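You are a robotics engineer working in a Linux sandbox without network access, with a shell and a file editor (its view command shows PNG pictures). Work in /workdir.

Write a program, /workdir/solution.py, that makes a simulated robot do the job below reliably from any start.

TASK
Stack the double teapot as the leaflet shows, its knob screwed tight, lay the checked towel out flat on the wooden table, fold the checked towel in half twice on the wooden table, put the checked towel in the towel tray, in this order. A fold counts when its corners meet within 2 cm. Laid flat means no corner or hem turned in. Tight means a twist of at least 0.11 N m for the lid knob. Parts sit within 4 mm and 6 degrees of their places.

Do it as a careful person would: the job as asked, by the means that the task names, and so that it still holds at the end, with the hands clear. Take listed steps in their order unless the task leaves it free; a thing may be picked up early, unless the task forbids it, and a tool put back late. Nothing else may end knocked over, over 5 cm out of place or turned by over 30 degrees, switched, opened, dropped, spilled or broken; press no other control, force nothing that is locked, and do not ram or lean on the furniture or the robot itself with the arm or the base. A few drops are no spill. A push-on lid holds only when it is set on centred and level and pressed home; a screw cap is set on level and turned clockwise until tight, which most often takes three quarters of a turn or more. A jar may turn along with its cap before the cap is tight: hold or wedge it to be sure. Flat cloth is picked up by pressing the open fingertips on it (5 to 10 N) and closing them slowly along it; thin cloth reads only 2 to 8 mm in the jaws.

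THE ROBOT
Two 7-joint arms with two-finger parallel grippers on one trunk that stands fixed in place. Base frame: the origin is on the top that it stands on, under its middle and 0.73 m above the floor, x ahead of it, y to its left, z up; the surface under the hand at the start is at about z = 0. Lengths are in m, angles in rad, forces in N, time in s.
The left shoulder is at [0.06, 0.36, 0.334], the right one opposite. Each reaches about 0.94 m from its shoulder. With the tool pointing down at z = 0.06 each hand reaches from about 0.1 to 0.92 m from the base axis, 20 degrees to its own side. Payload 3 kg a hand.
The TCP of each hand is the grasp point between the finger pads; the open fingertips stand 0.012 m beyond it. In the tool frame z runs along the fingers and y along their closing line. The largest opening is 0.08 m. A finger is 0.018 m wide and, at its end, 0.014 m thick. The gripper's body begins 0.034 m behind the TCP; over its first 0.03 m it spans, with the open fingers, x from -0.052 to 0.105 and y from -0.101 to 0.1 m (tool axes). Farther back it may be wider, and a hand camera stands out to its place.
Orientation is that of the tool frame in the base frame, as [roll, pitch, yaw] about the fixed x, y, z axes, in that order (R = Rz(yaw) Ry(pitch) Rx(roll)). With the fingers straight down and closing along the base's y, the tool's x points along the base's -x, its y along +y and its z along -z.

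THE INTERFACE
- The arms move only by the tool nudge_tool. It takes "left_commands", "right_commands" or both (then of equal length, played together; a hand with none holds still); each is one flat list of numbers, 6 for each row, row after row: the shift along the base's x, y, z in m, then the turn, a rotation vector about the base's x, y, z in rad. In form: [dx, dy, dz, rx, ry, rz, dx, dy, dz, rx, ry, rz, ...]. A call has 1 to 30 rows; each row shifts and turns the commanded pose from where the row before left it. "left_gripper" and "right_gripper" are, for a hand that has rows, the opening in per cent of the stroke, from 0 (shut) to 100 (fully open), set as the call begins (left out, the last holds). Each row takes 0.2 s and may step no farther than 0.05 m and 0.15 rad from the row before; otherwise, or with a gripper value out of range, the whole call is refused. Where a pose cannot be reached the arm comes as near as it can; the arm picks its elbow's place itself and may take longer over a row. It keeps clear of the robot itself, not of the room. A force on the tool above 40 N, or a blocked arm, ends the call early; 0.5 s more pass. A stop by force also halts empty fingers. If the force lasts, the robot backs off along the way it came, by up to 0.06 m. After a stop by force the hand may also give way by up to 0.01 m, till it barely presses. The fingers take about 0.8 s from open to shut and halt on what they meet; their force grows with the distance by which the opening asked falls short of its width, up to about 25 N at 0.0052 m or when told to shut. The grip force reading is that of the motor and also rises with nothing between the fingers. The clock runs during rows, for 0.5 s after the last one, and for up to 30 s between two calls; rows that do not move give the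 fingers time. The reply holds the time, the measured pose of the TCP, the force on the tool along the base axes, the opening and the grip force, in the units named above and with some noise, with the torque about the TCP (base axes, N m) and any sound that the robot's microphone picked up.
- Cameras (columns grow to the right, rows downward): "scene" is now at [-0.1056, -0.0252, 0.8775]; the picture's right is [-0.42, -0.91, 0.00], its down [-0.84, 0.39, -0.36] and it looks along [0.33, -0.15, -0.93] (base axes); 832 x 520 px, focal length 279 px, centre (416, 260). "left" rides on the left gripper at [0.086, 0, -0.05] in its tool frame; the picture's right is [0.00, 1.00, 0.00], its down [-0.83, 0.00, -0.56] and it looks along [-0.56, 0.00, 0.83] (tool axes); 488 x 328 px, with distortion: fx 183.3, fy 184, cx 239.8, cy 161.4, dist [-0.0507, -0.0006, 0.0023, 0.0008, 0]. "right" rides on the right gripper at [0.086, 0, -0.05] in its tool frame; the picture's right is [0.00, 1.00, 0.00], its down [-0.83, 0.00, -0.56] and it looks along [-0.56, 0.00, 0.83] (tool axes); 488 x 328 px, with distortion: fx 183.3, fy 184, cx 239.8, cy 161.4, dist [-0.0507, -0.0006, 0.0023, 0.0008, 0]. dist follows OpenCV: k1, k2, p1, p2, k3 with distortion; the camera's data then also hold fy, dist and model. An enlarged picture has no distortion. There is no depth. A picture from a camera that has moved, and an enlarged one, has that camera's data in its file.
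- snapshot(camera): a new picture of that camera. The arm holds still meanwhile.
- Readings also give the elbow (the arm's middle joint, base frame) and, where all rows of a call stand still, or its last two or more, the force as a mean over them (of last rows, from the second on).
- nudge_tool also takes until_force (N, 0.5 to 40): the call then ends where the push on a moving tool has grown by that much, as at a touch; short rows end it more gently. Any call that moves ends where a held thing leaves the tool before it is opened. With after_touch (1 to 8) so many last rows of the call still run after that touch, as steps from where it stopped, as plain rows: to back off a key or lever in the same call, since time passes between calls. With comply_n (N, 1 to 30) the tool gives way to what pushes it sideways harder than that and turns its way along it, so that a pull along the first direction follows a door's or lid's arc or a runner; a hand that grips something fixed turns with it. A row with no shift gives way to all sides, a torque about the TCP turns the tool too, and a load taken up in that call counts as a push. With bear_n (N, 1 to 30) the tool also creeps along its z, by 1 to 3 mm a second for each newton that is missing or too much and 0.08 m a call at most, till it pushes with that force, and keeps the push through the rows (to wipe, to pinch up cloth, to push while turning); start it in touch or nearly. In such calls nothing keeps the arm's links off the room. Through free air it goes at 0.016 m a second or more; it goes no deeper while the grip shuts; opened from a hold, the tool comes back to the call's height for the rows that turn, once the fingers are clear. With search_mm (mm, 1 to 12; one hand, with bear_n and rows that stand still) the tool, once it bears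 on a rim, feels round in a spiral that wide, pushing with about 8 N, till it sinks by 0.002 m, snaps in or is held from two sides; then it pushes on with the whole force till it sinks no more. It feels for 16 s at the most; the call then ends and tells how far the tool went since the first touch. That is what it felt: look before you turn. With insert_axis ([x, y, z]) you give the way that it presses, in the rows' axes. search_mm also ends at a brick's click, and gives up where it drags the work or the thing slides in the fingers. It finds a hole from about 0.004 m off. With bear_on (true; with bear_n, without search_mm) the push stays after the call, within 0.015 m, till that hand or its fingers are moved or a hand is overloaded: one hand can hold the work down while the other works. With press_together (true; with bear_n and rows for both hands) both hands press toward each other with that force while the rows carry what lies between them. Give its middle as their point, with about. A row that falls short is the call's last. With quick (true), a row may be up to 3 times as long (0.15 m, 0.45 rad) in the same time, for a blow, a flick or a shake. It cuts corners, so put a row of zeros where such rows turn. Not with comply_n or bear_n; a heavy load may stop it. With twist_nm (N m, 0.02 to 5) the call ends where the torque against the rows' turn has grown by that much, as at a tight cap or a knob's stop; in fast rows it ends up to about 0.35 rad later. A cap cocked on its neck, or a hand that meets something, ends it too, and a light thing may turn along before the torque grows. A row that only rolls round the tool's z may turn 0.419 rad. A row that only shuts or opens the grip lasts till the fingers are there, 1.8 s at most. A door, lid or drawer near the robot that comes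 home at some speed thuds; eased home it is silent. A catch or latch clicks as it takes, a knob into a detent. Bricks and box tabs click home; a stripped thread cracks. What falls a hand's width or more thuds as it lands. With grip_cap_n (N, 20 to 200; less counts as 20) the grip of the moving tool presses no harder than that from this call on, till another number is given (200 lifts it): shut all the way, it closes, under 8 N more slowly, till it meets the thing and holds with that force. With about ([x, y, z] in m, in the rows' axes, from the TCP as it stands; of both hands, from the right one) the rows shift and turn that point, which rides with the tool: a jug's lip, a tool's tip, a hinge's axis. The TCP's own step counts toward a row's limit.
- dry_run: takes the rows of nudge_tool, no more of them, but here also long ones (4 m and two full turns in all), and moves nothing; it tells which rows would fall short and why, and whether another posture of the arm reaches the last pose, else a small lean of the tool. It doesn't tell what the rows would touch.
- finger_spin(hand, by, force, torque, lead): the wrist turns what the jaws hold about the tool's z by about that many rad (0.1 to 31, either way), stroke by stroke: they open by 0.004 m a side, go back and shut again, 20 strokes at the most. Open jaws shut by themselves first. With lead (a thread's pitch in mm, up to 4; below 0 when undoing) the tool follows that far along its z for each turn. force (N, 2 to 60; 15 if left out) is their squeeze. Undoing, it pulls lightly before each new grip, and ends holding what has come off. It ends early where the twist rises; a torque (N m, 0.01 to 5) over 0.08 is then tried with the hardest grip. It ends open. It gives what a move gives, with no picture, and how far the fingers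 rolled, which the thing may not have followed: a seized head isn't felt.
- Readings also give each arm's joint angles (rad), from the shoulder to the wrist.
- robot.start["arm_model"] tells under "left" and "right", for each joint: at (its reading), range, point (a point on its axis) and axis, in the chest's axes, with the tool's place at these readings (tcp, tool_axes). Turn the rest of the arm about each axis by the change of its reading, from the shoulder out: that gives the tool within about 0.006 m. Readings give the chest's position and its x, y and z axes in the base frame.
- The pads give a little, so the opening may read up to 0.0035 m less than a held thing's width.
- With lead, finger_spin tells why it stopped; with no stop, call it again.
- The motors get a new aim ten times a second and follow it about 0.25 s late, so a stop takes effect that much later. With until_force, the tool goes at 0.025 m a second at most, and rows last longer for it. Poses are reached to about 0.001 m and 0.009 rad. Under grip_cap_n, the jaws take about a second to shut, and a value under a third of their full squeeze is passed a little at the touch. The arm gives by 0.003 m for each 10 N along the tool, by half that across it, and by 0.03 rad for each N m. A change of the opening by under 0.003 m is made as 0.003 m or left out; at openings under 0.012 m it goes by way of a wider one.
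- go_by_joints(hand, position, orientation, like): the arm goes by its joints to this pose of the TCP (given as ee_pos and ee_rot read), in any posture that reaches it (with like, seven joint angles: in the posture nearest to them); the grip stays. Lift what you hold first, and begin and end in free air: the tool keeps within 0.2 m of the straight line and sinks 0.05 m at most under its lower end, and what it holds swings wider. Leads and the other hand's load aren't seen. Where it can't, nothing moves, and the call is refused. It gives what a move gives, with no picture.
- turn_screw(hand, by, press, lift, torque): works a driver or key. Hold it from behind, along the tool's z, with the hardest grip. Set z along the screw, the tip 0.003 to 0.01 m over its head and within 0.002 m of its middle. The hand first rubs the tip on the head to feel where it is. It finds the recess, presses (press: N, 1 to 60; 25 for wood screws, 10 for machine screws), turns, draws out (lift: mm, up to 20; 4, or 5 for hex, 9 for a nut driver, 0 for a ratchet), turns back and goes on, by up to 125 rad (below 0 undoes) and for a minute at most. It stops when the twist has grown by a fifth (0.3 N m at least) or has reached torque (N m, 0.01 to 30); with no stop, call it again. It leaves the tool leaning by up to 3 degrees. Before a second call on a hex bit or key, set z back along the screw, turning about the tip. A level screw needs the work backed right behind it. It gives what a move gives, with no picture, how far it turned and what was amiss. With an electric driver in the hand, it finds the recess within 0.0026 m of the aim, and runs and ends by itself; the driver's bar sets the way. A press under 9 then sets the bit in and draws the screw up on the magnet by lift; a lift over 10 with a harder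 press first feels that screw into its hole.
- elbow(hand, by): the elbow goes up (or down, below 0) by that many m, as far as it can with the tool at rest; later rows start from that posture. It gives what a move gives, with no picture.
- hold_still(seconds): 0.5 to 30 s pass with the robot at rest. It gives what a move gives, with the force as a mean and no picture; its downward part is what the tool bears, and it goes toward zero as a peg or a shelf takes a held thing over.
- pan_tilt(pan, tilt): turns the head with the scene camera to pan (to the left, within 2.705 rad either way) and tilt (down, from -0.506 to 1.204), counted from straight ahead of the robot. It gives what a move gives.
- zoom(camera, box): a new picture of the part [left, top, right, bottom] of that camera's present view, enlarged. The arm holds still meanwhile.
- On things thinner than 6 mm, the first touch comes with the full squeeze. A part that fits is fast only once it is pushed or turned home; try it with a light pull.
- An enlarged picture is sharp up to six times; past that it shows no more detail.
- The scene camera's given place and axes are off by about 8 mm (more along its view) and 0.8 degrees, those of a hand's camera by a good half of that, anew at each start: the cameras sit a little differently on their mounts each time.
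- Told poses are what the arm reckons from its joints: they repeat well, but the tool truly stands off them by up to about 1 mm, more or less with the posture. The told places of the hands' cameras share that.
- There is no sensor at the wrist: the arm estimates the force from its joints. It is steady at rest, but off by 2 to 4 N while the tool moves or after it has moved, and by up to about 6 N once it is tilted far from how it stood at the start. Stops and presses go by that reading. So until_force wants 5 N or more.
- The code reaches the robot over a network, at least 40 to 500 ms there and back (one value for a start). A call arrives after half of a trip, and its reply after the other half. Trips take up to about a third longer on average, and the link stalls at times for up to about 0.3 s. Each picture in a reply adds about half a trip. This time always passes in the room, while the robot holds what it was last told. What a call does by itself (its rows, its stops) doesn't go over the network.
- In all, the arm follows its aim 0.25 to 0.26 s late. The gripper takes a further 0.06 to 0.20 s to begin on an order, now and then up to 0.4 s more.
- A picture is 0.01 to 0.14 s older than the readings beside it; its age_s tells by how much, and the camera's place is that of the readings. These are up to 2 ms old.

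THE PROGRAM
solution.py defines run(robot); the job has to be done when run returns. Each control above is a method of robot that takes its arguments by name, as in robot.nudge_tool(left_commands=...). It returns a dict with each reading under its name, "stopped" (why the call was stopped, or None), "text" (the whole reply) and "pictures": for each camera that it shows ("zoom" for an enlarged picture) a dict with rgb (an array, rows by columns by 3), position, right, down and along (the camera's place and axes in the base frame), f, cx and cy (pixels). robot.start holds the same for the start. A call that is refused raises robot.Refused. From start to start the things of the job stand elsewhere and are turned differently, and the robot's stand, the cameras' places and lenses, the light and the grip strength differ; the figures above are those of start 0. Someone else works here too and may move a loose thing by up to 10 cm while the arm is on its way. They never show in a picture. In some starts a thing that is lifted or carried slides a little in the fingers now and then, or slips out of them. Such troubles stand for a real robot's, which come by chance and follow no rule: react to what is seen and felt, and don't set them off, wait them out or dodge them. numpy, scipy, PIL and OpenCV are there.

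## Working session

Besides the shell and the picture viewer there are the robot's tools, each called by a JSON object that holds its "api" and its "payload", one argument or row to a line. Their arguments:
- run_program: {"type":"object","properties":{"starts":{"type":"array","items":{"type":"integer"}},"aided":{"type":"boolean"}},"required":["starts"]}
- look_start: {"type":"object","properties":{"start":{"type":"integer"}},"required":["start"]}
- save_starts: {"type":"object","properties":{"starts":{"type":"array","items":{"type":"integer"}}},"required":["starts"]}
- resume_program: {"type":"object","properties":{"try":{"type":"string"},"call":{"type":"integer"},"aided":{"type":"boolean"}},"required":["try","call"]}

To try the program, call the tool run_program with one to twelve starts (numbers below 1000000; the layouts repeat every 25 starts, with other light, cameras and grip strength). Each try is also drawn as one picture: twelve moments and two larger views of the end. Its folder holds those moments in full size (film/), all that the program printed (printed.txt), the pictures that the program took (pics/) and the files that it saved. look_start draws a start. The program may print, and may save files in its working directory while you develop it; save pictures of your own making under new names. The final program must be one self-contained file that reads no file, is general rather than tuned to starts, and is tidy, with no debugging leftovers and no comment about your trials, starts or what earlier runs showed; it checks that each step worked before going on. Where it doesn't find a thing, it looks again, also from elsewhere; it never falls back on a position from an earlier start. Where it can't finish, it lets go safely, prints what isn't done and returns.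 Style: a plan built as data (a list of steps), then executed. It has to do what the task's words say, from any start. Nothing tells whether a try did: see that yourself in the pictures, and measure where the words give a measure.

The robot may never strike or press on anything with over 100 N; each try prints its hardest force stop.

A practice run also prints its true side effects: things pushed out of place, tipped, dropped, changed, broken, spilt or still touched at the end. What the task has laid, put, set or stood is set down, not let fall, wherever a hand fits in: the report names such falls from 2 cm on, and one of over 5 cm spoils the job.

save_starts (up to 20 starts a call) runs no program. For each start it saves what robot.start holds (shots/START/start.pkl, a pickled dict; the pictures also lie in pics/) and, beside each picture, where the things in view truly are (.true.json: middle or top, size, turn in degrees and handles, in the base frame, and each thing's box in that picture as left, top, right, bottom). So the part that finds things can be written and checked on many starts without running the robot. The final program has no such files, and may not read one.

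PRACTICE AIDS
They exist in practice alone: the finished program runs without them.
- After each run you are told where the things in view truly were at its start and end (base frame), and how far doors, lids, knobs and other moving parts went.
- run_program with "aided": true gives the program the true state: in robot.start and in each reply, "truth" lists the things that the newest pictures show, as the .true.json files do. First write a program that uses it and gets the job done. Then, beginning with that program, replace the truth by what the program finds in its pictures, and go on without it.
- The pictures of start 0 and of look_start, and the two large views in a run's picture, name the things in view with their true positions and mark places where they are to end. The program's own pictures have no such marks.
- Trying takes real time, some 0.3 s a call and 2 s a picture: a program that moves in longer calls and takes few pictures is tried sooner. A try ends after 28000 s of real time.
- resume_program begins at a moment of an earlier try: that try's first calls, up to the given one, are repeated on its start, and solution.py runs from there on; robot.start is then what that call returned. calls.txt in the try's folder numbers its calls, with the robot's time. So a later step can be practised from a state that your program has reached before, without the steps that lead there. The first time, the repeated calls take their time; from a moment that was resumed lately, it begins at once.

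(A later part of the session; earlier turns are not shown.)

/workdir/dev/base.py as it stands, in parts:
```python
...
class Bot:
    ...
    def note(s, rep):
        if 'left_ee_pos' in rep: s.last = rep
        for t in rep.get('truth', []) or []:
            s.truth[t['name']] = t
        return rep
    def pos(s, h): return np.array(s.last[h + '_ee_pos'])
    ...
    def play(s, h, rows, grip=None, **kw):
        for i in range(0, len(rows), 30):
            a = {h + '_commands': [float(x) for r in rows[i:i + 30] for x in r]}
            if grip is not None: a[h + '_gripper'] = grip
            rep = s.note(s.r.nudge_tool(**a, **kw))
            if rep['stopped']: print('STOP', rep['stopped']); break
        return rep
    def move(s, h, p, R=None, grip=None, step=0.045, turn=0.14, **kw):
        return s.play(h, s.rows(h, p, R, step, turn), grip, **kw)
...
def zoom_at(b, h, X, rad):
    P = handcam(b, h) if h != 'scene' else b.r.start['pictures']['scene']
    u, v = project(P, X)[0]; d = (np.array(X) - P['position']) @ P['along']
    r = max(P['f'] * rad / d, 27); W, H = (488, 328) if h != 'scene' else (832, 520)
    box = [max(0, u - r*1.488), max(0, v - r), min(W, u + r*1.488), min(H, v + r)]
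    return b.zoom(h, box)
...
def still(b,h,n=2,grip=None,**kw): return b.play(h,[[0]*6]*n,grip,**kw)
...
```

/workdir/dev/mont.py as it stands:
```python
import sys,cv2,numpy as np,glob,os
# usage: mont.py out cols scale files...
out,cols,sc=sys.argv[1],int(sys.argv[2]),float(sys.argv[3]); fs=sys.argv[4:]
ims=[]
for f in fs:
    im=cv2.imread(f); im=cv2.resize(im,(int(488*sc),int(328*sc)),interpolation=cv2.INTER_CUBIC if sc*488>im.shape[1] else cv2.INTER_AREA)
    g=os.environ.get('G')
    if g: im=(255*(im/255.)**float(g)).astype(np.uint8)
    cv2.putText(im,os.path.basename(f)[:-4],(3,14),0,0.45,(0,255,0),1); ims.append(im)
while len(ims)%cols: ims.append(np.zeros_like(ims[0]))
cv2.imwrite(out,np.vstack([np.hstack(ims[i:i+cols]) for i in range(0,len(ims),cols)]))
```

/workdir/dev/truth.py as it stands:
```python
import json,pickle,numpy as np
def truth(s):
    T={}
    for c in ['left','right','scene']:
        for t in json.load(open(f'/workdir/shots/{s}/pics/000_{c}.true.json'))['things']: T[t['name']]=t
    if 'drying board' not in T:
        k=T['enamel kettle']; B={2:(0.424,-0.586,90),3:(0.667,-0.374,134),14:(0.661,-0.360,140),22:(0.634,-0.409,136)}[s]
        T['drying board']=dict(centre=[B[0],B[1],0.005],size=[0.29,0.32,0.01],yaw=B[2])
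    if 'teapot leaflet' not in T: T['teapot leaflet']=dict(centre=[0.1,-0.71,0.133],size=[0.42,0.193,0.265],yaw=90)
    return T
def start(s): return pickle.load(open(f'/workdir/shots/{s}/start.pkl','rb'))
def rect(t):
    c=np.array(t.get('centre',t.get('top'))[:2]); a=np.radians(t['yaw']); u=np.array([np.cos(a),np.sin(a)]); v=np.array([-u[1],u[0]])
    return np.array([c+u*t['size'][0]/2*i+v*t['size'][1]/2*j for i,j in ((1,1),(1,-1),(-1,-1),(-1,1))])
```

{"api": "resume_program", "payload": {
  "try": "014_start0",
  "call": 100,
  "aided": true
}}

```text
start 0: the program ran to its end; ended at 179 s after 50 calls; force stops 1, the hardest at 40 N; side effects: tea lid is still touched; tea collar is still touched; picture: runs/016_start0/film.png
truly, at the start (base frame, m): enamel kettle middle [0.559, -0.315, 0.06], turned 45.0 degrees; enamel teapot middle [0.643, -0.446, 0.05], turned 45.0 degrees; tea strainer middle [0.757, -0.478, 0.028], turned 127.0 degrees; teapot lid middle [0.852, -0.378, 0.02], turned 0.0 degrees; knob collar middle [0.612, -0.112, 0.004], turned 166.0 degrees; lid knob middle [0.751, -0.333, 0.02], turned -158.0 degrees; checked towel middle [0.356, -0.076, 0.01], its own corners [[0.54, -0.034, 0.001], [0.321, 0.109, 0.019], [0.355, -0.083, 0.014], [0.387, -0.279, 0.002]], 59% lying open; wooden table top [0.265, -0.251, 0.0], turned 135.0 degrees; towel tray top [0.182, 0.142, 0.004], turned 123.0 degrees; teapot leaflet middle [0.471, -0.629, 0.133], turned 139.0 degrees; drying board middle [0.622, -0.339, 0.005], turned 135.0 degrees
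truly, at the end (base frame, m): enamel kettle middle [0.558, -0.313, 0.06], turned 43.0 degrees; enamel teapot middle [0.562, -0.311, 0.141], turned 42.0 degrees; tea strainer middle [0.56, -0.315, 0.166], turned 138.0 degrees; teapot lid middle [0.56, -0.316, 0.206], turned 1.0 degrees; knob collar middle [0.56, -0.316, 0.213], turned 83.0 degrees; lid knob middle [0.56, -0.316, 0.228], turned 76.0 degrees; checked towel middle [0.356, -0.076, 0.01], its own corners [[0.54, -0.034, 0.001], [0.321, 0.109, 0.019], [0.355, -0.083, 0.014], [0.387, -0.279, 0.002]], 59% lying open; wooden table top [0.265, -0.251, 0.0], turned 135.0 degrees; towel tray top [0.182, 0.142, 0.004], turned 123.0 degrees; drying board middle [0.623, -0.339, 0.005], turned 135.0 degrees; teapot leaflet middle [0.471, -0.629, 0.133], turned 139.0 degrees; towel tray middle [0.182, 0.142, 0.015], turned 123.0 degrees
 z0.2365 F[0.2, 0.8, 14.2] Tz0.1 gap0.0238  knob -49 t0 | lid -1 t0 | strainer 127 t0 | teapot 45 t0 | kettle 45 t0 [0.559, -0.313, 0.229]
138.1 q7 -2.29 z0.2291 F[0.5, 0.9, 0.6] Tz0.21 gap0.024  knob -46 t0 | lid 2 t0 | strainer 130 t0 | teapot 45 t0 | kettle 45 t0 [0.561, -0.316, 0.229]
141.1 q7 -1.17 z0.2291 F[3.2, 1.8, 15.0] Tz0.05 gap0.024  knob -110 t0 | lid 1 t0 | strainer 130 t0 | teapot 45 t0 | kettle 45 t0 [0.56, -0.317, 0.229]
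144.0 q7 -0.05 z0.2289 F[3.0, -3.0, 13.6] Tz0.14 gap0.024  knob -174 t0 | lid -4 t0 | strainer 126 t0 | teapot 44 t0 | kettle 45 t0 [0.555, -0.314, 0.228]
147.0 q7 1.07 z0.2291 F[-2.1, -4.9, 13.4] Tz0.13 gap0.0238  knob 122 t0 | lid -8 t0 | strainer 124 t0 | teapot 43 t0 | kettle 44 t0 [0.556, -0.311, 0.228]
150.1 q7 2.07 z0.2291 F[-5.1, -2.9, 14.6] Tz0.2 gap0.0238  knob 64 t0 | lid -11 t0 | strainer 122 t0 | teapot 42 t0 | kettle 43 t0 [0.56, -0.309, 0.228]
155.4 q7 -2.30 z0.2227 F[0.1, 0.3, 0.2] Tz0.09 gap0.0278  knob 65 t0 | lid -10 t0 | strainer 123 t0 | teapot 42 t0 | kettle 43 t0 [0.558, -0.312, 0.228]
158.3 q7 -1.19 z0.2202 F[-1.5, -0.4, 14.5] Tz0.16 gap0.0272  knob 62 t0 | lid -14 t0 | strainer 122 t0 | teapot 42 t0 | kettle 43 t0 [0.56, -0.311, 0.228]
161.3 q7 -0.07 z0.2202 F[-0.7, 2.4, 14.8] Tz0.15 gap0.0272  knob 60 t0 | lid -15 t0 | strainer 121 t0 | teapot 42 t0 | kettle 43 t0 [0.561, -0.311, 0.228]
164.2 q7 1.06 z0.2203 F[-0.6, 4.0, 16.8] Tz0.15 gap0.0272  knob 58 t0 | lid -17 t0 | strainer 119 t0 | teapot 42 t0 | kettle 43 t0 [0.562, -0.313, 0.228]
167.3 q7 2.08 z0.2202 F[3.0, 1.0, 13.4] Tz0.16 gap0.0272  knob 55 t0 | lid -20 t0 | strainer 117 t0 | teapot 42 t0 | kettle 43 t0 [0.561, -0.314, 0.228]
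STOP stopped in row 4 (right hand): the force on the tool passed its limit 
171.2 q7 1.36 z0.2203 F[0.3, 0.6, 2.6] Tz0.11 gap0.0282  knob 77 t0 | lid 2 t0 | strainer 138 t0 | teapot 42 t0 | kettle 43 t0 [0.56, -0.315, 0.228]
173.7 q7 2.07 z0.2202 F[2.6, 2.0, 14.0] Tz0.18 gap0.0282  knob 76 t0 | lid 1 t0 | strainer 138 t0 | teapot 42 t0 | kettle 43 t0 [0.56, -0.316, 0.228]
175.3 q7 2.07 z0.2202 F[1.6, 2.1, 14.2] Tz0.17 gap0.0282  knob 76 t0 | lid 1 t0 | strainer 138 t0 | teapot 42 t0 | kettle 43 t0 [0.56, -0.316, 0.228]
176.8 q7 2.07 z0.2202 F[1.7, 1.9, 14.3] Tz0.15 gap0.0282  knob 76 t0 | lid 1 t0 | strainer 138 t0 | teapot 42 t0 | kettle 43 t0 [0.56, -0.316, 0.228]
178.4 q7 2.07 z0.2202 F[0.9, 2.1, 16.5] Tz0.14 gap0.0282  knob 76 t0 | lid 1 t0 | strainer 138 t0 | teapot 42 t0 | kettle 43 t0 [0.56, -0.316, 0.228]
```

```bash
cd /workdir; cut -c1-230 runs/016_start0/printed.txt | head -8; ls runs/016_start0/pics | grep zoom.png | head -30 | tr '\n' ' '; G=0.7 python dev/mont.py pics/m0.png 4 0.8 $(ls runs/016_start0/pics/*zoom.png | head -12)
```

```text
116.2 q7 0.88 z0.2377 F[0.3, 0.4, 0.9] Tz0.07 gap0.0238  knob -158 t0 | lid 0 t0 | strainer 127 t0 | teapot 45 t0 | kettle 45 t0 [0.559, -0.313, 0.229]
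120.7 q7 -2.30 z0.2376 F[1.0, 0.0, 0.7] Tz0.22 gap0.024  knob -158 t0 | lid -1 t0 | strainer 127 t0 | teapot 45 t0 | kettle 45 t0 [0.558, -0.314, 0.229]
123.7 q7 -1.18 z0.237 F[-0.1, 1.8, 14.1] Tz0.11 gap0.0238  knob 138 t0 | lid -1 t0 | strainer 127 t0 | teapot 45 t0 | kettle 45 t0 [0.559, -0.314, 0.229]
126.6 q7 -0.07 z0.2368 F[0.3, -0.5, 17.3] Tz0.05 gap0.0238  knob 74 t0 | lid -1 t0 | strainer 127 t0 | teapot 45 t0 | kettle 45 t0 [0.559, -0.314, 0.229]
129.6 q7 1.06 z0.2366 F[-1.3, -1.6, 14.3] Tz0.09 gap0.0238  knob 10 t0 | lid -1 t0 | strainer 127 t0 | teapot 45 t0 | kettle 45 t0 [0.559, -0.313, 0.229]
132.5 q7 2.07 z0.2365 F[0.2, 0.8, 14.2] Tz0.1 gap0.0238  knob -49 t0 | lid -1 t0 | strainer 127 t0 | teapot 45 t0 | kettle 45 t0 [0.559, -0.313, 0.229]
138.1 q7 -2.29 z0.2291 F[0.5, 0.9, 0.6] Tz0.21 gap0.024  knob -46 t0 | lid 2 t0 | strainer 130 t0 | teapot 45 t0 | kettle 45 t0 [0.561, -0.316, 0.229]
141.1 q7 -1.17 z0.2291 F[3.2, 1.8, 15.0] Tz0.05 gap0.024  knob -110 t0 | lid 1 t0 | strainer 130 t0 | teapot 45 t0 | kettle 45 t0 [0.56, -0.317, 0.229]
121_zoom.png 123_zoom.png 127_zoom.png 130_zoom.png 132_zoom.png 134_zoom.png 137_zoom.png 141_zoom.png 144_zoom.png 146_zoom.png 148_zoom.png 151_zoom.png 155_zoom.png 158_zoom.png 160_zoom.png 162_zoom.png 165_zoom.png 169_zoom.png 171_zoom.png 173_zoom.png 176_zoom.png 178_zoom.png 
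```

View /workdir/pics/m0.png

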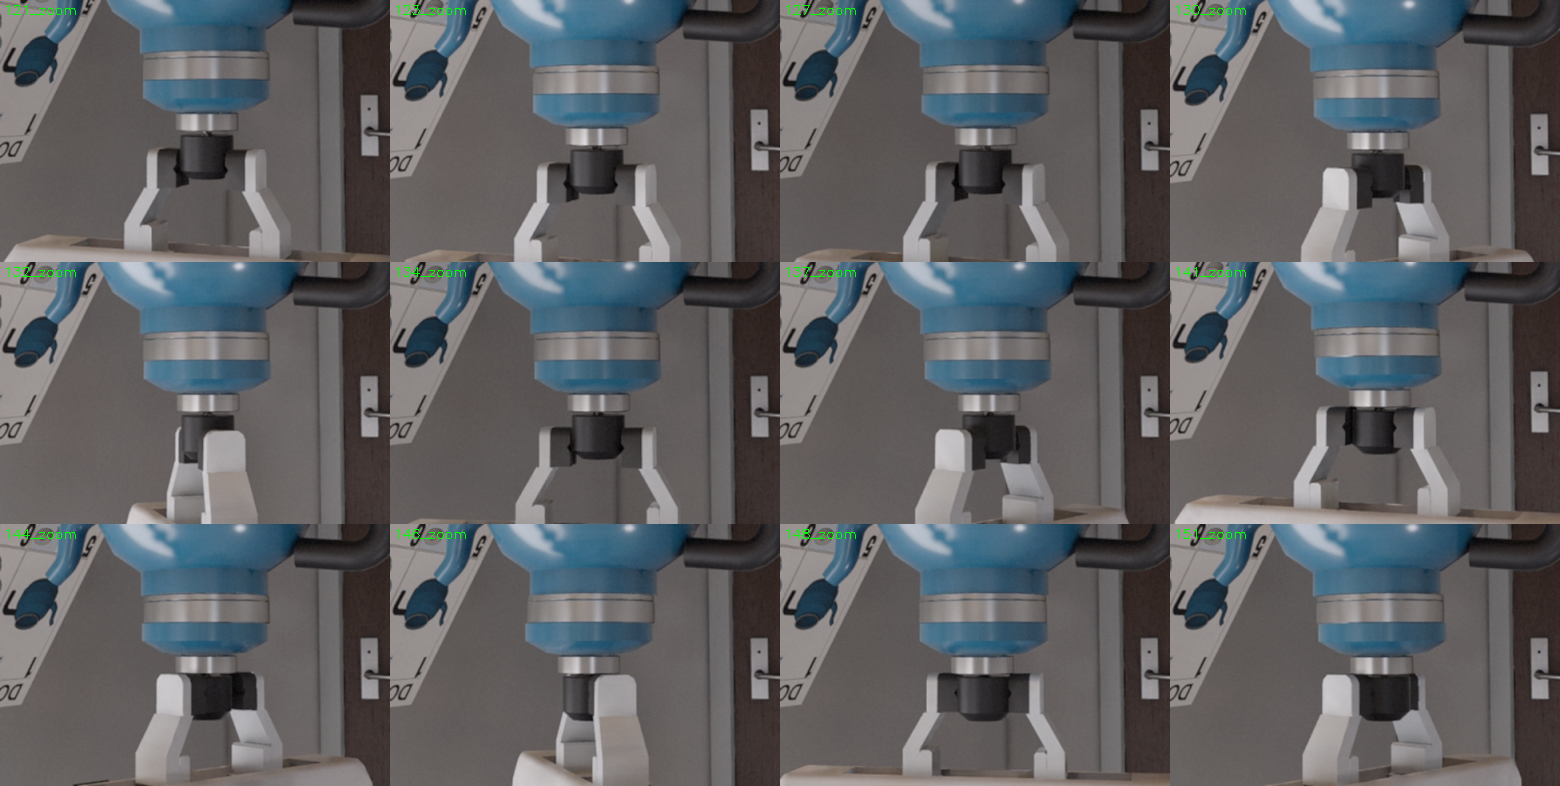

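```bash
cd /workdir; python -c "
import sys; sys.path.insert(0,'dev')
from truth import *
S=start(0)
for h in ('left','right'):
    m=S['arm_model'][h]
    print(m if not isinstance(m,dict) else {k:v for k,v in m.items()})
"; cat dev/base.py > solution.py; cat >> solution.py <<'EOF'
def run(robot):
    b = Bot.__new__(Bot); b.r=robot; b.truth={}; h='right'
    b.last = robot.hold_still(seconds=0.5)
    K=b.pos(h)
    def look(r=0.05):
        zoom_at(b,'left',[K[0],K[1],0.21],r); l=b.last
        print(f"q7 {l['right_joint angles'][6]:.2f} z{l['right_ee_pos'][2]} F{l['right_wrist_force']} Tz{l['right_torque'][2]} {(l['stopped'] or '')[:50]}",' '.join(f"{m.split()[-1][0]} {b.truth[m]['yaw']:.0f}" for m in ('lid knob','teapot lid','tea strainer','enamel teapot','enamel kettle') if m in b.truth),b.truth['lid knob']['centre'][:2],[x for x in l['text'].split('\n') if 'heard' in x])
    D=0.007
    for stroke in range(4):
        still(b,h,1,45)
        q=b.last['right_joint angles'][6]; n=int(np.ceil(abs(q+2.9)/0.4)); 
        b.play(h,[[0,0,0,0,0,(q+2.9)/n]]*n); still(b,h,1,0); look()
        b.play(h,[[0,0,-D/2,0,0,0]]*2+[[0]*6]*2); look()
        k=2 if stroke<2 else 6
        for i in range(k):
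            b.play(h,[[0,0,-0.00004,0,0,-0.27]]*(18//k)+[[0]*6]*2); look()
        b.play(h,[[0,0,D/2,0,0,0]]*2+[[0]*6]*2); look()
    still(b,h,1,45); b.play(h,[[0,0,0.02,0,0,0]]*2); look(0.03)
EOF
```

```text
{'at': [0.48223, 0.23911, 0.07348, 1.77814, -0.01588, 1.12678, 0.56426], 'range': [[-2.86234, 2.86234], [-1.72788, 1.72788], [-2.86234, 2.86234], [0.10472, 3.03687], [-2.86234, 2.86234], [-0.57596, 3.12414], [-3.64774, 2.07694]], 'point': [[0.06, 0.36, 0.0], [0.06, 0.36, 0.0], [0.1263, 0.3253, 0.3071], [0.1943, 0.2829, 0.2876], [0.5184, 0.0806, 0.1965], [0.5184, 0.0806, 0.1965], [0.5926, 0.0337, 0.0893]], 'axis': [[0.0, 0.0, -1.0], [0.4637, 0.886, 0.0], [-0.2098, 0.1098, -0.9716], [0.5257, 0.8505, -0.0174], [-0.7636, 0.4808, 0.4311], [0.5316, 0.847, -0.003], [0.003, 0.0017, 1.0]], 'slides': [False, False, False, False, False, False, False], 'tcp': [0.5923, 0.0335, -0.0107], 'tool_axes': [[-1.0, -0.0038, 0.003], [-0.0038, 1.0, -0.0017], [-0.003, -0.0017, -1.0]]}
{'at': [0.0089, -0.91577, -0.16563, 2.8667, -0.14067, 1.18805, -0.04032], 'range': [[-2.86234, 2.86234], [-1.72788, 1.72788], [-2.86234, 2.86234], [0.10472, 3.03687], [-2.86234, 2.86234], [-0.57596, 3.12414], [-3.64774, 2.07694]], 'point': [[0.06, -0.36, 0.0], [0.06, -0.36, 0.0], [-0.1906, -0.3622, 0.1925], [-0.1409, -0.3754, 0.2571], [0.245, -0.4023, 0.1892], [0.245, -0.4023, 0.1892], [0.3329, -0.4057, 0.0822]], 'axis': [[0.0, 0.0, 1.0], [-0.0089, 1.0, 0.0], [-0.793, -0.0071, 0.6091], [0.0917, 0.9872, 0.1308], [0.9268, -0.0365, -0.3739], [0.0397, 0.9992, 0.0007], [-0.0004, 0.0007, -1.0]], 'slides': [False, False, False, False, False, False, False], 'tcp': [0.3329, -0.4056, -0.0178], 'tool_axes': [[-1.0, -0.0006, 0.0004], [-0.0006, 1.0, 0.0007], [-0.0004, 0.0007, -1.0]]}
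```

{"api": "resume_program", "payload": {
  "try": "014_start0",
  "call": 100,
  "aided": true
}}

```text
start 0: the program ran to its end; ended at 185 s after 68 calls; force stops 0; side effects: none; picture: runs/017_start0/film.png
truly, at the start (base frame, m): enamel kettle middle [0.559, -0.315, 0.06], turned 45.0 degrees; enamel teapot middle [0.643, -0.446, 0.05], turned 45.0 degrees; tea strainer middle [0.757, -0.478, 0.028], turned 127.0 degrees; teapot lid middle [0.852, -0.378, 0.02], turned 0.0 degrees; knob collar middle [0.612, -0.112, 0.004], turned 166.0 degrees; lid knob middle [0.751, -0.333, 0.02], turned -158.0 degrees; checked towel middle [0.356, -0.076, 0.01], its own corners [[0.54, -0.034, 0.001], [0.321, 0.109, 0.019], [0.355, -0.083, 0.014], [0.387, -0.279, 0.002]], 59% lying open; wooden table top [0.265, -0.251, 0.0], turned 135.0 degrees; towel tray top [0.182, 0.142, 0.004], turned 123.0 degrees; teapot leaflet middle [0.471, -0.629, 0.133], turned 139.0 degrees; drying board middle [0.622, -0.339, 0.005], turned 135.0 degrees
truly, at the end (base frame, m): enamel kettle middle [0.559, -0.315, 0.06], turned 45.0 degrees; enamel teapot middle [0.562, -0.313, 0.142], turned 45.0 degrees; tea strainer middle [0.559, -0.314, 0.167], turned 125.0 degrees; teapot lid middle [0.558, -0.314, 0.207], turned -38.0 degrees; knob collar middle [0.558, -0.313, 0.213], turned 134.0 degrees; lid knob middle [0.558, -0.314, 0.227], turned 170.0 degrees; checked towel middle [0.356, -0.076, 0.01], its own corners [[0.54, -0.034, 0.001], [0.321, 0.109, 0.019], [0.355, -0.083, 0.014], [0.387, -0.279, 0.002]], 59% lying open; wooden table top [0.265, -0.251, 0.0], turned 135.0 degrees; towel tray top [0.182, 0.142, 0.004], turned 123.0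 degrees; drying board middle [0.623, -0.339, 0.005], turned 135.0 degrees; towel tray middle [0.182, 0.142, 0.015], turned 123.0 degrees; teapot leaflet middle [0.471, -0.629, 0.133], turned 139.0 degrees
 [0.559, -0.314] []
q7 -2.90 z0.237 F[-1.1, -0.4, 12.4] Tz0.18  k -158 l -1 s 127 t 45 k 45 [0.56, -0.314] []
q7 -0.47 z0.2368 F[2.6, 0.9, 11.6] Tz0.17  k 63 l -1 s 127 t 45 k 45 [0.559, -0.314] []
q7 1.96 z0.2362 F[-0.7, -1.3, 12.1] Tz0.23  k -76 l -1 s 127 t 45 k 45 [0.559, -0.313] []
q7 1.97 z0.2369 F[0.8, 0.1, 0.4] Tz0.22  k -76 l -2 s 126 t 45 k 45 [0.558, -0.313] []
q7 -2.90 z0.2373 F[0.7, 2.0, 0.6] Tz0.18  k -76 l -2 s 126 t 45 k 45 [0.559, -0.314] []
q7 -2.90 z0.2375 F[-1.5, 0.0, 14.4] Tz0.17  k -76 l -2 s 126 t 45 k 45 [0.56, -0.314] []
q7 -0.48 z0.2367 F[2.7, -0.7, 12.4] Tz0.0  k 145 l -2 s 126 t 45 k 45 [0.559, -0.314] []
q7 1.95 z0.2364 F[-0.2, -0.6, 13.0] Tz0.13  k 6 l -2 s 126 t 45 k 45 [0.559, -0.313] []
q7 1.96 z0.237 F[1.4, 0.6, 0.8] Tz0.1  k 6 l -2 s 126 t 45 k 45 [0.558, -0.313] []
q7 -2.89 z0.2375 F[0.7, 0.7, -0.1] Tz0.13  k 6 l -2 s 126 t 45 k 45 [0.558, -0.313] []
q7 -2.90 z0.2375 F[-2.5, -1.8, 13.2] Tz0.14  k 5 l -2 s 126 t 45 k 45 [0.559, -0.313] []
q7 -2.10 z0.2372 F[-1.2, -1.4, 14.2] Tz0.04  k -41 l -2 s 126 t 45 k 45 [0.559, -0.313] []
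q7 -1.28 z0.237 F[-1.4, -1.5, 12.1] Tz0.07  k -88 l -2 s 126 t 45 k 45 [0.559, -0.313] []
q7 -0.48 z0.2367 F[-1.5, 0.4, 12.5] Tz0.15  k -134 l -2 s 125 t 45 k 45 [0.559, -0.313] []
q7 0.34 z0.2365 F[0.9, 1.8, 12.6] Tz0.05  k 180 l -2 s 125 t 45 k 45 [0.559, -0.313] []
q7 1.15 z0.2364 F[0.3, 1.4, 11.5] Tz0.0  k 133 l -2 s 125 t 45 k 45 [0.559, -0.313] []
q7 1.96 z0.2362 F[1.2, 2.7, 11.5] Tz0.08  k 87 l -2 s 125 t 45 k 45 [0.559, -0.313] []
q7 1.96 z0.2372 F[1.3, 0.8, -0.1] Tz0.05  k 87 l -2 s 125 t 45 k 45 [0.558, -0.314] []
q7 -2.89 z0.2374 F[0.2, 0.7, -0.6] Tz0.07  k 86 l -2 s 125 t 45 k 45 [0.557, -0.314] []
q7 -2.89 z0.2373 F[-2.1, 0.0, 13.8] Tz-0.01  k 86 l -2 s 125 t 45 k 45 [0.559, -0.313] []
q7 -2.09 z0.237 F[-0.6, -1.8, 12.4] Tz0.12  k 40 l -2 s 125 t 45 k 45 [0.559, -0.313] []
q7 -1.28 z0.2367 F[-1.1, -0.5, 10.8] Tz0.06  k -6 l -2 s 125 t 45 k 45 [0.559, -0.313] []
q7 -0.47 z0.2365 F[-1.5, 0.7, 12.2] Tz0.09  k -52 l -2 s 125 t 45 k 45 [0.559, -0.313] []
q7 0.34 z0.2363 F[0.1, 3.5, 10.9] Tz-0.08  k -98 l -2 s 125 t 45 k 45 [0.559, -0.313] []
q7 1.16 z0.2362 F[1.3, 3.4, 12.0] Tz0.08  k -145 l -2 s 125 t 45 k 45 [0.559, -0.313] []
q7 1.97 z0.2359 F[0.3, 0.2, 10.9] Tz0.02  k 170 l -39 s 125 t 45 k 45 [0.559, -0.314] []
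q7 1.97 z0.2372 F[-0.2, 0.9, 0.5] Tz0.03  k 170 l -38 s 125 t 45 k 45 [0.558, -0.314] []
q7 1.97 z0.2772 F[0.3, 1.6, 0.1] Tz0.01  k 170 l -38 s 125 t 45 k 45 [0.558, -0.314] []
```

```bash
cd /workdir; tail -3 runs/017_start0/calls.txt; cat dev/base.py > solution.py; cat >> solution.py <<'EOF'
def run(robot):
    b = Bot.__new__(Bot); b.r=robot; b.truth={}; h='right'
    b.last = robot.hold_still(seconds=0.5)
    K=b.pos(h)
    def yaws():
        zoom_at(b,'left',[K[0],K[1],0.21],0.05)
        return ' '.join(f"{m.split()[-1][0]} {b.truth[m]['yaw']:.0f}" for m in ('lid knob','teapot lid','tea strainer','enamel teapot','enamel kettle') if m in b.truth)
    q7=lambda:b.last['right_joint angles'][6]
    def back():
        q=q7(); n=int(np.ceil(abs(q+2.9)/0.4)); b.play(h,[[0,0,0,0,0,(q+2.9)/n]]*n)
    for tn in (0.05,0.08,0.11,0.15):
        back(); out=[]
        while q7()<1.0 and len(out)<5:
            q=q7(); r=robot.nudge_tool(right_commands=[0,0,0,0,0,-0.2]*int((1.9-q)/0.2),twist_nm=tn); b.note(r); out.append((round(q7()-q,2),r['right_torque'][2],bool(r['stopped'])))
        print('air',tn,out)
    back(); b.move(h,[K[0],K[1],0.235],None,step=0.02); still(b,h,1,0); print(yaws())
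    for D in (0.007,0.011,0.015):
        b.play(h,[[0,0,-D/2,0,0,0]]*2+[[0]*6]*2); print('press',b.last['right_wrist_force'],b.last['right_torque'][2],b.pos(h)[2])
        for tn in (0.08,0.12,0.16,0.22,0.3):
            q=q7(); r=b.note(robot.nudge_tool(right_commands=[0,0,0,0,0,-0.05]*6,twist_nm=tn)); print(D,tn,round(q7()-q,2),r['right_wrist_force'][2],r['right_torque'][2],(r['stopped'] or '')[:60],yaws(),[x for x in r['text'].split('\n') if 'heard' in x])
        b.play(h,[[0,0,D/2,0,0,0]]*2+[[0]*6]*2)
    print(r['text'])
EOF
```

```text
166 183.4 s nudge_tool
167 184.4 s nudge_tool
168 184.5 s zoom
```

{"api": "resume_program", "payload": {
  "try": "017_start0",
  "call": 168,
  "aided": true
}}

```text
start 0: the program ran to its end; ended at 266 s after 49 calls; force stops 0; side effects: tea knob is still touched; picture: runs/018_start0/film.png
truly, at the start (base frame, m): enamel kettle middle [0.559, -0.315, 0.06], turned 45.0 degrees; enamel teapot middle [0.643, -0.446, 0.05], turned 45.0 degrees; tea strainer middle [0.757, -0.478, 0.028], turned 127.0 degrees; teapot lid middle [0.852, -0.378, 0.02], turned 0.0 degrees; knob collar middle [0.612, -0.112, 0.004], turned 166.0 degrees; lid knob middle [0.751, -0.333, 0.02], turned -158.0 degrees; checked towel middle [0.356, -0.076, 0.01], its own corners [[0.54, -0.034, 0.001], [0.321, 0.109, 0.019], [0.355, -0.083, 0.014], [0.387, -0.279, 0.002]], 59% lying open; wooden table top [0.265, -0.251, 0.0], turned 135.0 degrees; towel tray top [0.182, 0.142, 0.004], turned 123.0 degrees; teapot leaflet middle [0.471, -0.629, 0.133], turned 139.0 degrees; drying board middle [0.622, -0.339, 0.005], turned 135.0 degrees
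truly, at the end (base frame, m): enamel kettle middle [0.559, -0.315, 0.06], turned 45.0 degrees; enamel teapot middle [0.562, -0.313, 0.142], turned 45.0 degrees; tea strainer middle [0.56, -0.314, 0.167], turned 115.0 degrees; teapot lid middle [0.561, -0.313, 0.221], turned 103.0 degrees; knob collar middle [0.56, -0.314, 0.228], turned -84.0 degrees; lid knob middle [0.561, -0.313, 0.242], turned -57.0 degrees; checked towel middle [0.356, -0.076, 0.01], its own corners [[0.54, -0.034, 0.001], [0.321, 0.109, 0.019], [0.355, -0.083, 0.014], [0.387, -0.279, 0.002]], 59% lying open; wooden table top [0.265, -0.251, 0.0], turned 135.0 degrees; towel tray top [0.182, 0.142, 0.004], turned 123.0 degrees; drying board middle [0.623, -0.339, 0.005], turned 135.0 degrees; teapot leaflet middle [0.471, -0.629, 0.133], turned 139.0 degrees; towel tray middle [0.182, 0.142, 0.015], turned 123.0 degrees
air 0.05 [(4.6, 0.17, False)]
air 0.08 [(4.8, 0.06, False)]
air 0.11 [(4.61, 0.07, False)]
air 0.15 [(4.8, 0.19, False)]
k 170 l -38 s 124 t 45 k 45
press [-3.6, 1.6, 15.3] 0.05 0.2355
0.007 0.08 0.19 1.5 0.11 stopped in row 5 (right hand): the torque grew by the amount k 160 l -41 s 124 t 45 k 45 []
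0.007 0.12 0.3 0.1 -0.05  k 143 l -58 s 124 t 45 k 45 []
0.007 0.16 0.3 0.0 0.08  k 126 l -75 s 124 t 45 k 45 []
0.007 0.22 0.3 0.2 0.07  k 109 l -92 s 124 t 45 k 45 []
0.007 0.3 0.3 0.5 0.08  k 92 l -109 s 124 t 45 k 45 []
press [-0.9, 0.5, 8.8] 0.18 0.2347
0.011 0.08 0.3 6.9 0.08  k 75 l -126 s 122 t 45 k 45 []
0.011 0.12 0.22 1.4 0.13 stopped in row 5 (right hand): the torque grew by the amount k 62 l -138 s 118 t 45 k 45 []
0.011 0.16 0.29 0.4 0.13  k 45 l -155 s 118 t 45 k 45 []
0.011 0.22 0.3 0.1 0.11  k 28 l -172 s 118 t 45 k 45 []
0.011 0.3 0.3 0.2 -0.08  k 11 l 171 s 118 t 45 k 45 []
press [-2.0, 0.3, 7.9] -0.01 0.2346
0.015 0.08 0.02 1.1 0.06 stopped in row 2 (right hand): the torque grew by the amount k 10 l 170 s 115 t 45 k 45 []
0.015 0.12 0.29 -0.1 -0.05  k -7 l 153 s 115 t 45 k 45 []
0.015 0.16 0.28 0.3 0.08 stopped in row 6 (right hand): the torque grew by the amount k -22 l 137 s 115 t 45 k 45 []
0.015 0.22 0.3 0.7 0.05  k -39 l 120 s 115 t 45 k 45 []
0.015 0.3 0.3 0.8 0.09  k -57 l 103 s 115 t 45 k 45 []
t: 264.3
left_ee_pos: [0.4197, -0.0302, 0.2393]
left_ee_rot: [-3.14, 0.902, 2.012]
left_wrist_force: [-2.7, 2.6, -3.0]
left_torque: [-0.56, -0.19, 0.13]
left_finger_gap: 0.08
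left_finger_force: 0.0
left_joint angles: [0.642, -0.009, 0.232, 2.423, 2.229, 0.258, -2.405]
left_elbow: [0.1112, 0.2978, 0.651]
right_ee_pos: [0.5599, -0.3126, 0.2344]
right_ee_rot: [-3.14, 0.005, 2.155]
right_wrist_force: [0.8, 1.1, 0.8]
right_torque: [-0.14, 0.28, 0.09]
right_finger_gap: 0.0236
right_finger_force: 25.1
right_joint angles: [0.136, -0.005, -0.04, 2.347, -0.009, 0.796, 1.087]
right_elbow: [0.141, -0.3521, 0.65]
right joints allow a turn about the tool's z of: [0.873, -4.712]
chest position: [-0.0, -0.0002, 0.3341]
chest axes: [[1.0, 0.0, 0.0], [0.0, 1.0, 0.0], [0.0, 0.0, 1.0]]
head pan, tilt: [-0.435, 1.197]
```

```bash
cd /workdir; cat dev/base.py > solution.py; cat >> solution.py <<'EOF'
def run(robot):
    b = Bot.__new__(Bot); b.r=robot; b.truth={}; h='right'
    b.last = robot.hold_still(seconds=0.5)
    K=b.pos(h)
    def yaws():
        zoom_at(b,'left',[K[0],K[1],0.21],0.05); T=b.truth
        return ' '.join(f"{m.split()[-1][0]} {T[m]['yaw']:.0f}" for m in ('lid knob','teapot lid','tea strainer','enamel teapot','enamel kettle') if m in T)+f" rel {(T['lid knob']['yaw']-T['teapot lid']['yaw'])%360:.0f} {T['lid knob']['centre']}"
    q7=lambda:b.last['right_joint angles'][6]
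    F=lambda:b.last['right_wrist_force'][2]
    def back():
        q=q7(); n=int(np.ceil(abs(q+2.9)/0.4)); b.play(h,[[0,0,0,0,0,(q+2.9)/n]]*n)
    def press(N):
        for i in range(3):
            if abs(F()-N)<1.5: break
            b.play(h,[[0,0,-(N-F())*0.00048/2,0,0,0]]*2+[[0]*6]*2)
    back(); b.move(h,[K[0],K[1],0.235],None,step=0.02); still(b,h,1,0); print(yaws())
    for N in (10,15,20,25,31):
        for tn in (0.06,0.09,0.12,0.15,0.18,0.22,0.26,0.3):
            if tn<N*0.004: continue
            press(N); f=F(); z=b.pos(h)[2]
            q=q7(); r=b.note(robot.nudge_tool(right_commands=[0,0,0,0,0,-0.04]*6,twist_nm=tn)); print(N,f,z,tn,round(q7()-q,2),F(),bool(r['stopped']),yaws(),[x for x in r['text'].split('\n') if 'heard' in x])
            press(0); still(b,h,1,40); still(b,h,1,0)
            if not r['stopped']: break
EOF
```

```text
(no output)
```

{"api": "resume_program", "payload": {
  "try": "017_start0",
  "call": 168,
  "aided": true
}}

```text
start 0: the program ran to its end; ended at 337 s after 139 calls; force stops 0; side effects: tea collar is still touched; tea knob is still touched; picture: runs/019_start0/film.png
truly, at the start (base frame, m): enamel kettle middle [0.559, -0.315, 0.06], turned 45.0 degrees; enamel teapot middle [0.643, -0.446, 0.05], turned 45.0 degrees; tea strainer middle [0.757, -0.478, 0.028], turned 127.0 degrees; teapot lid middle [0.852, -0.378, 0.02], turned 0.0 degrees; knob collar middle [0.612, -0.112, 0.004], turned 166.0 degrees; lid knob middle [0.751, -0.333, 0.02], turned -158.0 degrees; checked towel middle [0.356, -0.076, 0.01], its own corners [[0.54, -0.034, 0.001], [0.321, 0.109, 0.019], [0.355, -0.083, 0.014], [0.387, -0.279, 0.002]], 59% lying open; wooden table top [0.265, -0.251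, 0.0], turned 135.0 degrees; towel tray top [0.182, 0.142, 0.004], turned 123.0 degrees; teapot leaflet middle [0.471, -0.629, 0.133], turned 139.0 degrees; drying board middle [0.622, -0.339, 0.005], turned 135.0 degrees
truly, at the end (base frame, m): enamel kettle middle [0.573, -0.305, 0.06], turned 34.0 degrees; enamel teapot middle [0.576, -0.304, 0.142], turned 34.0 degrees; tea strainer middle [0.574, -0.307, 0.167], turned 106.0 degrees; teapot lid middle [0.575, -0.308, 0.207], turned -80.0 degrees; knob collar middle [0.576, -0.307, 0.213], turned 92.0 degrees; lid knob middle [0.575, -0.308, 0.227], turned 80.0 degrees; checked towel middle [0.356, -0.076, 0.01], its own corners [[0.54, -0.034, 0.001], [0.321, 0.109, 0.019], [0.355, -0.083, 0.014], [0.387, -0.279, 0.002]], 59% lying open; wooden table top [0.265, -0.251, 0.0], turned 135.0 degrees; towel tray top [0.182, 0.142, 0.004], turned 123.0 degrees; drying board middle [0.624, -0.339, 0.005], turned 135.0 degrees; teapot leaflet middle [0.471, -0.629, 0.133], turned 139.0 degrees; towel tray middle [0.182, 0.142, 0.015], turned 123.0 degrees
k 170 l -38 s 125 t 45 k 45 rel 208 [0.558, -0.313, 0.227]
10 8.7 0.2347 0.06 0.12 0.4 True k 164 l -44 s 124 t 45 k 45 rel 208 [0.559, -0.313, 0.227] []
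10 9.1 0.2347 0.09 0.03 0.8 True k 162 l -44 s 123 t 45 k 45 rel 206 [0.56, -0.313, 0.227] []
10 9.9 0.2346 0.12 0.24 8.5 False k 148 l -57 s 121 t 44 k 45 rel 205 [0.561, -0.313, 0.227] []
15 14.0 0.2345 0.06 0.01 0.1 True k 148 l -55 s 122 t 44 k 45 rel 203 [0.561, -0.313, 0.227] []
15 14.5 0.2343 0.09 0.01 1.2 True k 148 l -54 s 122 t 44 k 45 rel 202 [0.562, -0.313, 0.227] []
15 15.1 0.2342 0.12 0.02 1.2 True k 147 l -53 s 123 t 44 k 45 rel 200 [0.562, -0.313, 0.227] []
15 15.3 0.2341 0.15 0.24 12.5 False k 134 l -61 s 119 t 43 k 44 rel 195 [0.563, -0.313, 0.227] []
20 19.6 0.2334 0.09 0.02 1.7 True k 133 l -62 s 118 t 43 k 44 rel 195 [0.564, -0.313, 0.227] []
20 21.3 0.2342 0.12 0.02 1.1 True k 134 l -61 s 119 t 43 k 44 rel 195 [0.564, -0.313, 0.227] []
20 19.9 0.2331 0.15 0.03 2.0 True k 133 l -61 s 118 t 42 k 43 rel 194 [0.565, -0.312, 0.227] []
20 19.3 0.2339 0.18 0.09 1.6 True k 129 l -64 s 115 t 41 k 42 rel 193 [0.566, -0.311, 0.227] []
20 19.3 0.2341 0.22 0.04 0.5 True k 129 l -65 s 113 t 40 k 41 rel 194 [0.567, -0.311, 0.227] []
20 18.7 0.2332 0.26 0.24 19.6 False k 119 l -74 s 107 t 39 k 40 rel 193 [0.568, -0.31, 0.227] []
25 21.0 0.2311 0.12 0.02 0.8 True k 119 l -73 s 108 t 39 k 40 rel 192 [0.568, -0.31, 0.227] []
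25 25.3 0.2294 0.15 0.03 1.2 True k 117 l -73 s 108 t 39 k 39 rel 190 [0.569, -0.31, 0.227] []
25 26.2 0.2296 0.18 0.07 0.3 True k 114 l -72 s 108 t 38 k 39 rel 186 [0.569, -0.31, 0.227] []
25 24.7 0.2294 0.22 0.23 25.9 False k 99 l -77 s 104 t 36 k 37 rel 176 [0.571, -0.308, 0.227] []
31 32.3 0.2293 0.15 0.02 2.4 True k 98 l -77 s 106 t 36 k 37 rel 175 [0.572, -0.308, 0.227] []
31 30.0 0.2294 0.18 0.02 2.4 True k 98 l -76 s 107 t 36 k 37 rel 174 [0.572, -0.308, 0.227] []
31 32.1 0.2291 0.22 0.03 4.1 True k 96 l -75 s 108 t 36 k 37 rel 171 [0.574, -0.308, 0.227] []
31 32.2 0.2291 0.26 0.04 3.1 True k 93 l -75 s 108 t 35 k 35 rel 168 [0.574, -0.308, 0.227] []
31 29.9 0.2291 0.3 0.24 27.8 False k 80 l -80 s 105 t 34 k 34 rel 160 [0.576, -0.307, 0.227] []
```

```bash
cd /workdir
python - <<'EOF'
import cv2,numpy as np
ims=[cv2.resize(cv2.imread(f'/workdir/shots/{s}/pics/000_scene.png'),(624,390),interpolation=cv2.INTER_AREA) for s in (2,5,12,16,18,23)]
cv2.imwrite('/workdir/pics/m0.png',np.vstack([np.hstack(ims[:3]),np.hstack(ims[3:])]))
EOF
grep -h -o "g[0-9][0-9]\b" runs/01[23]*/printed.txt | sort | uniq -c; ls runs/013_start9/pics | grep zoom.png | tr '\n' ' '
```

```text
      4 g12
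      3 g13
      3 g15
      1 g18
      1 g20
      5 g23
      1 g24
      2 g25
      2 g30
      1 g31
      3 g33
017_zoom.png 022_zoom.png 027_zoom.png 040_zoom.png 047_zoom.png 
```

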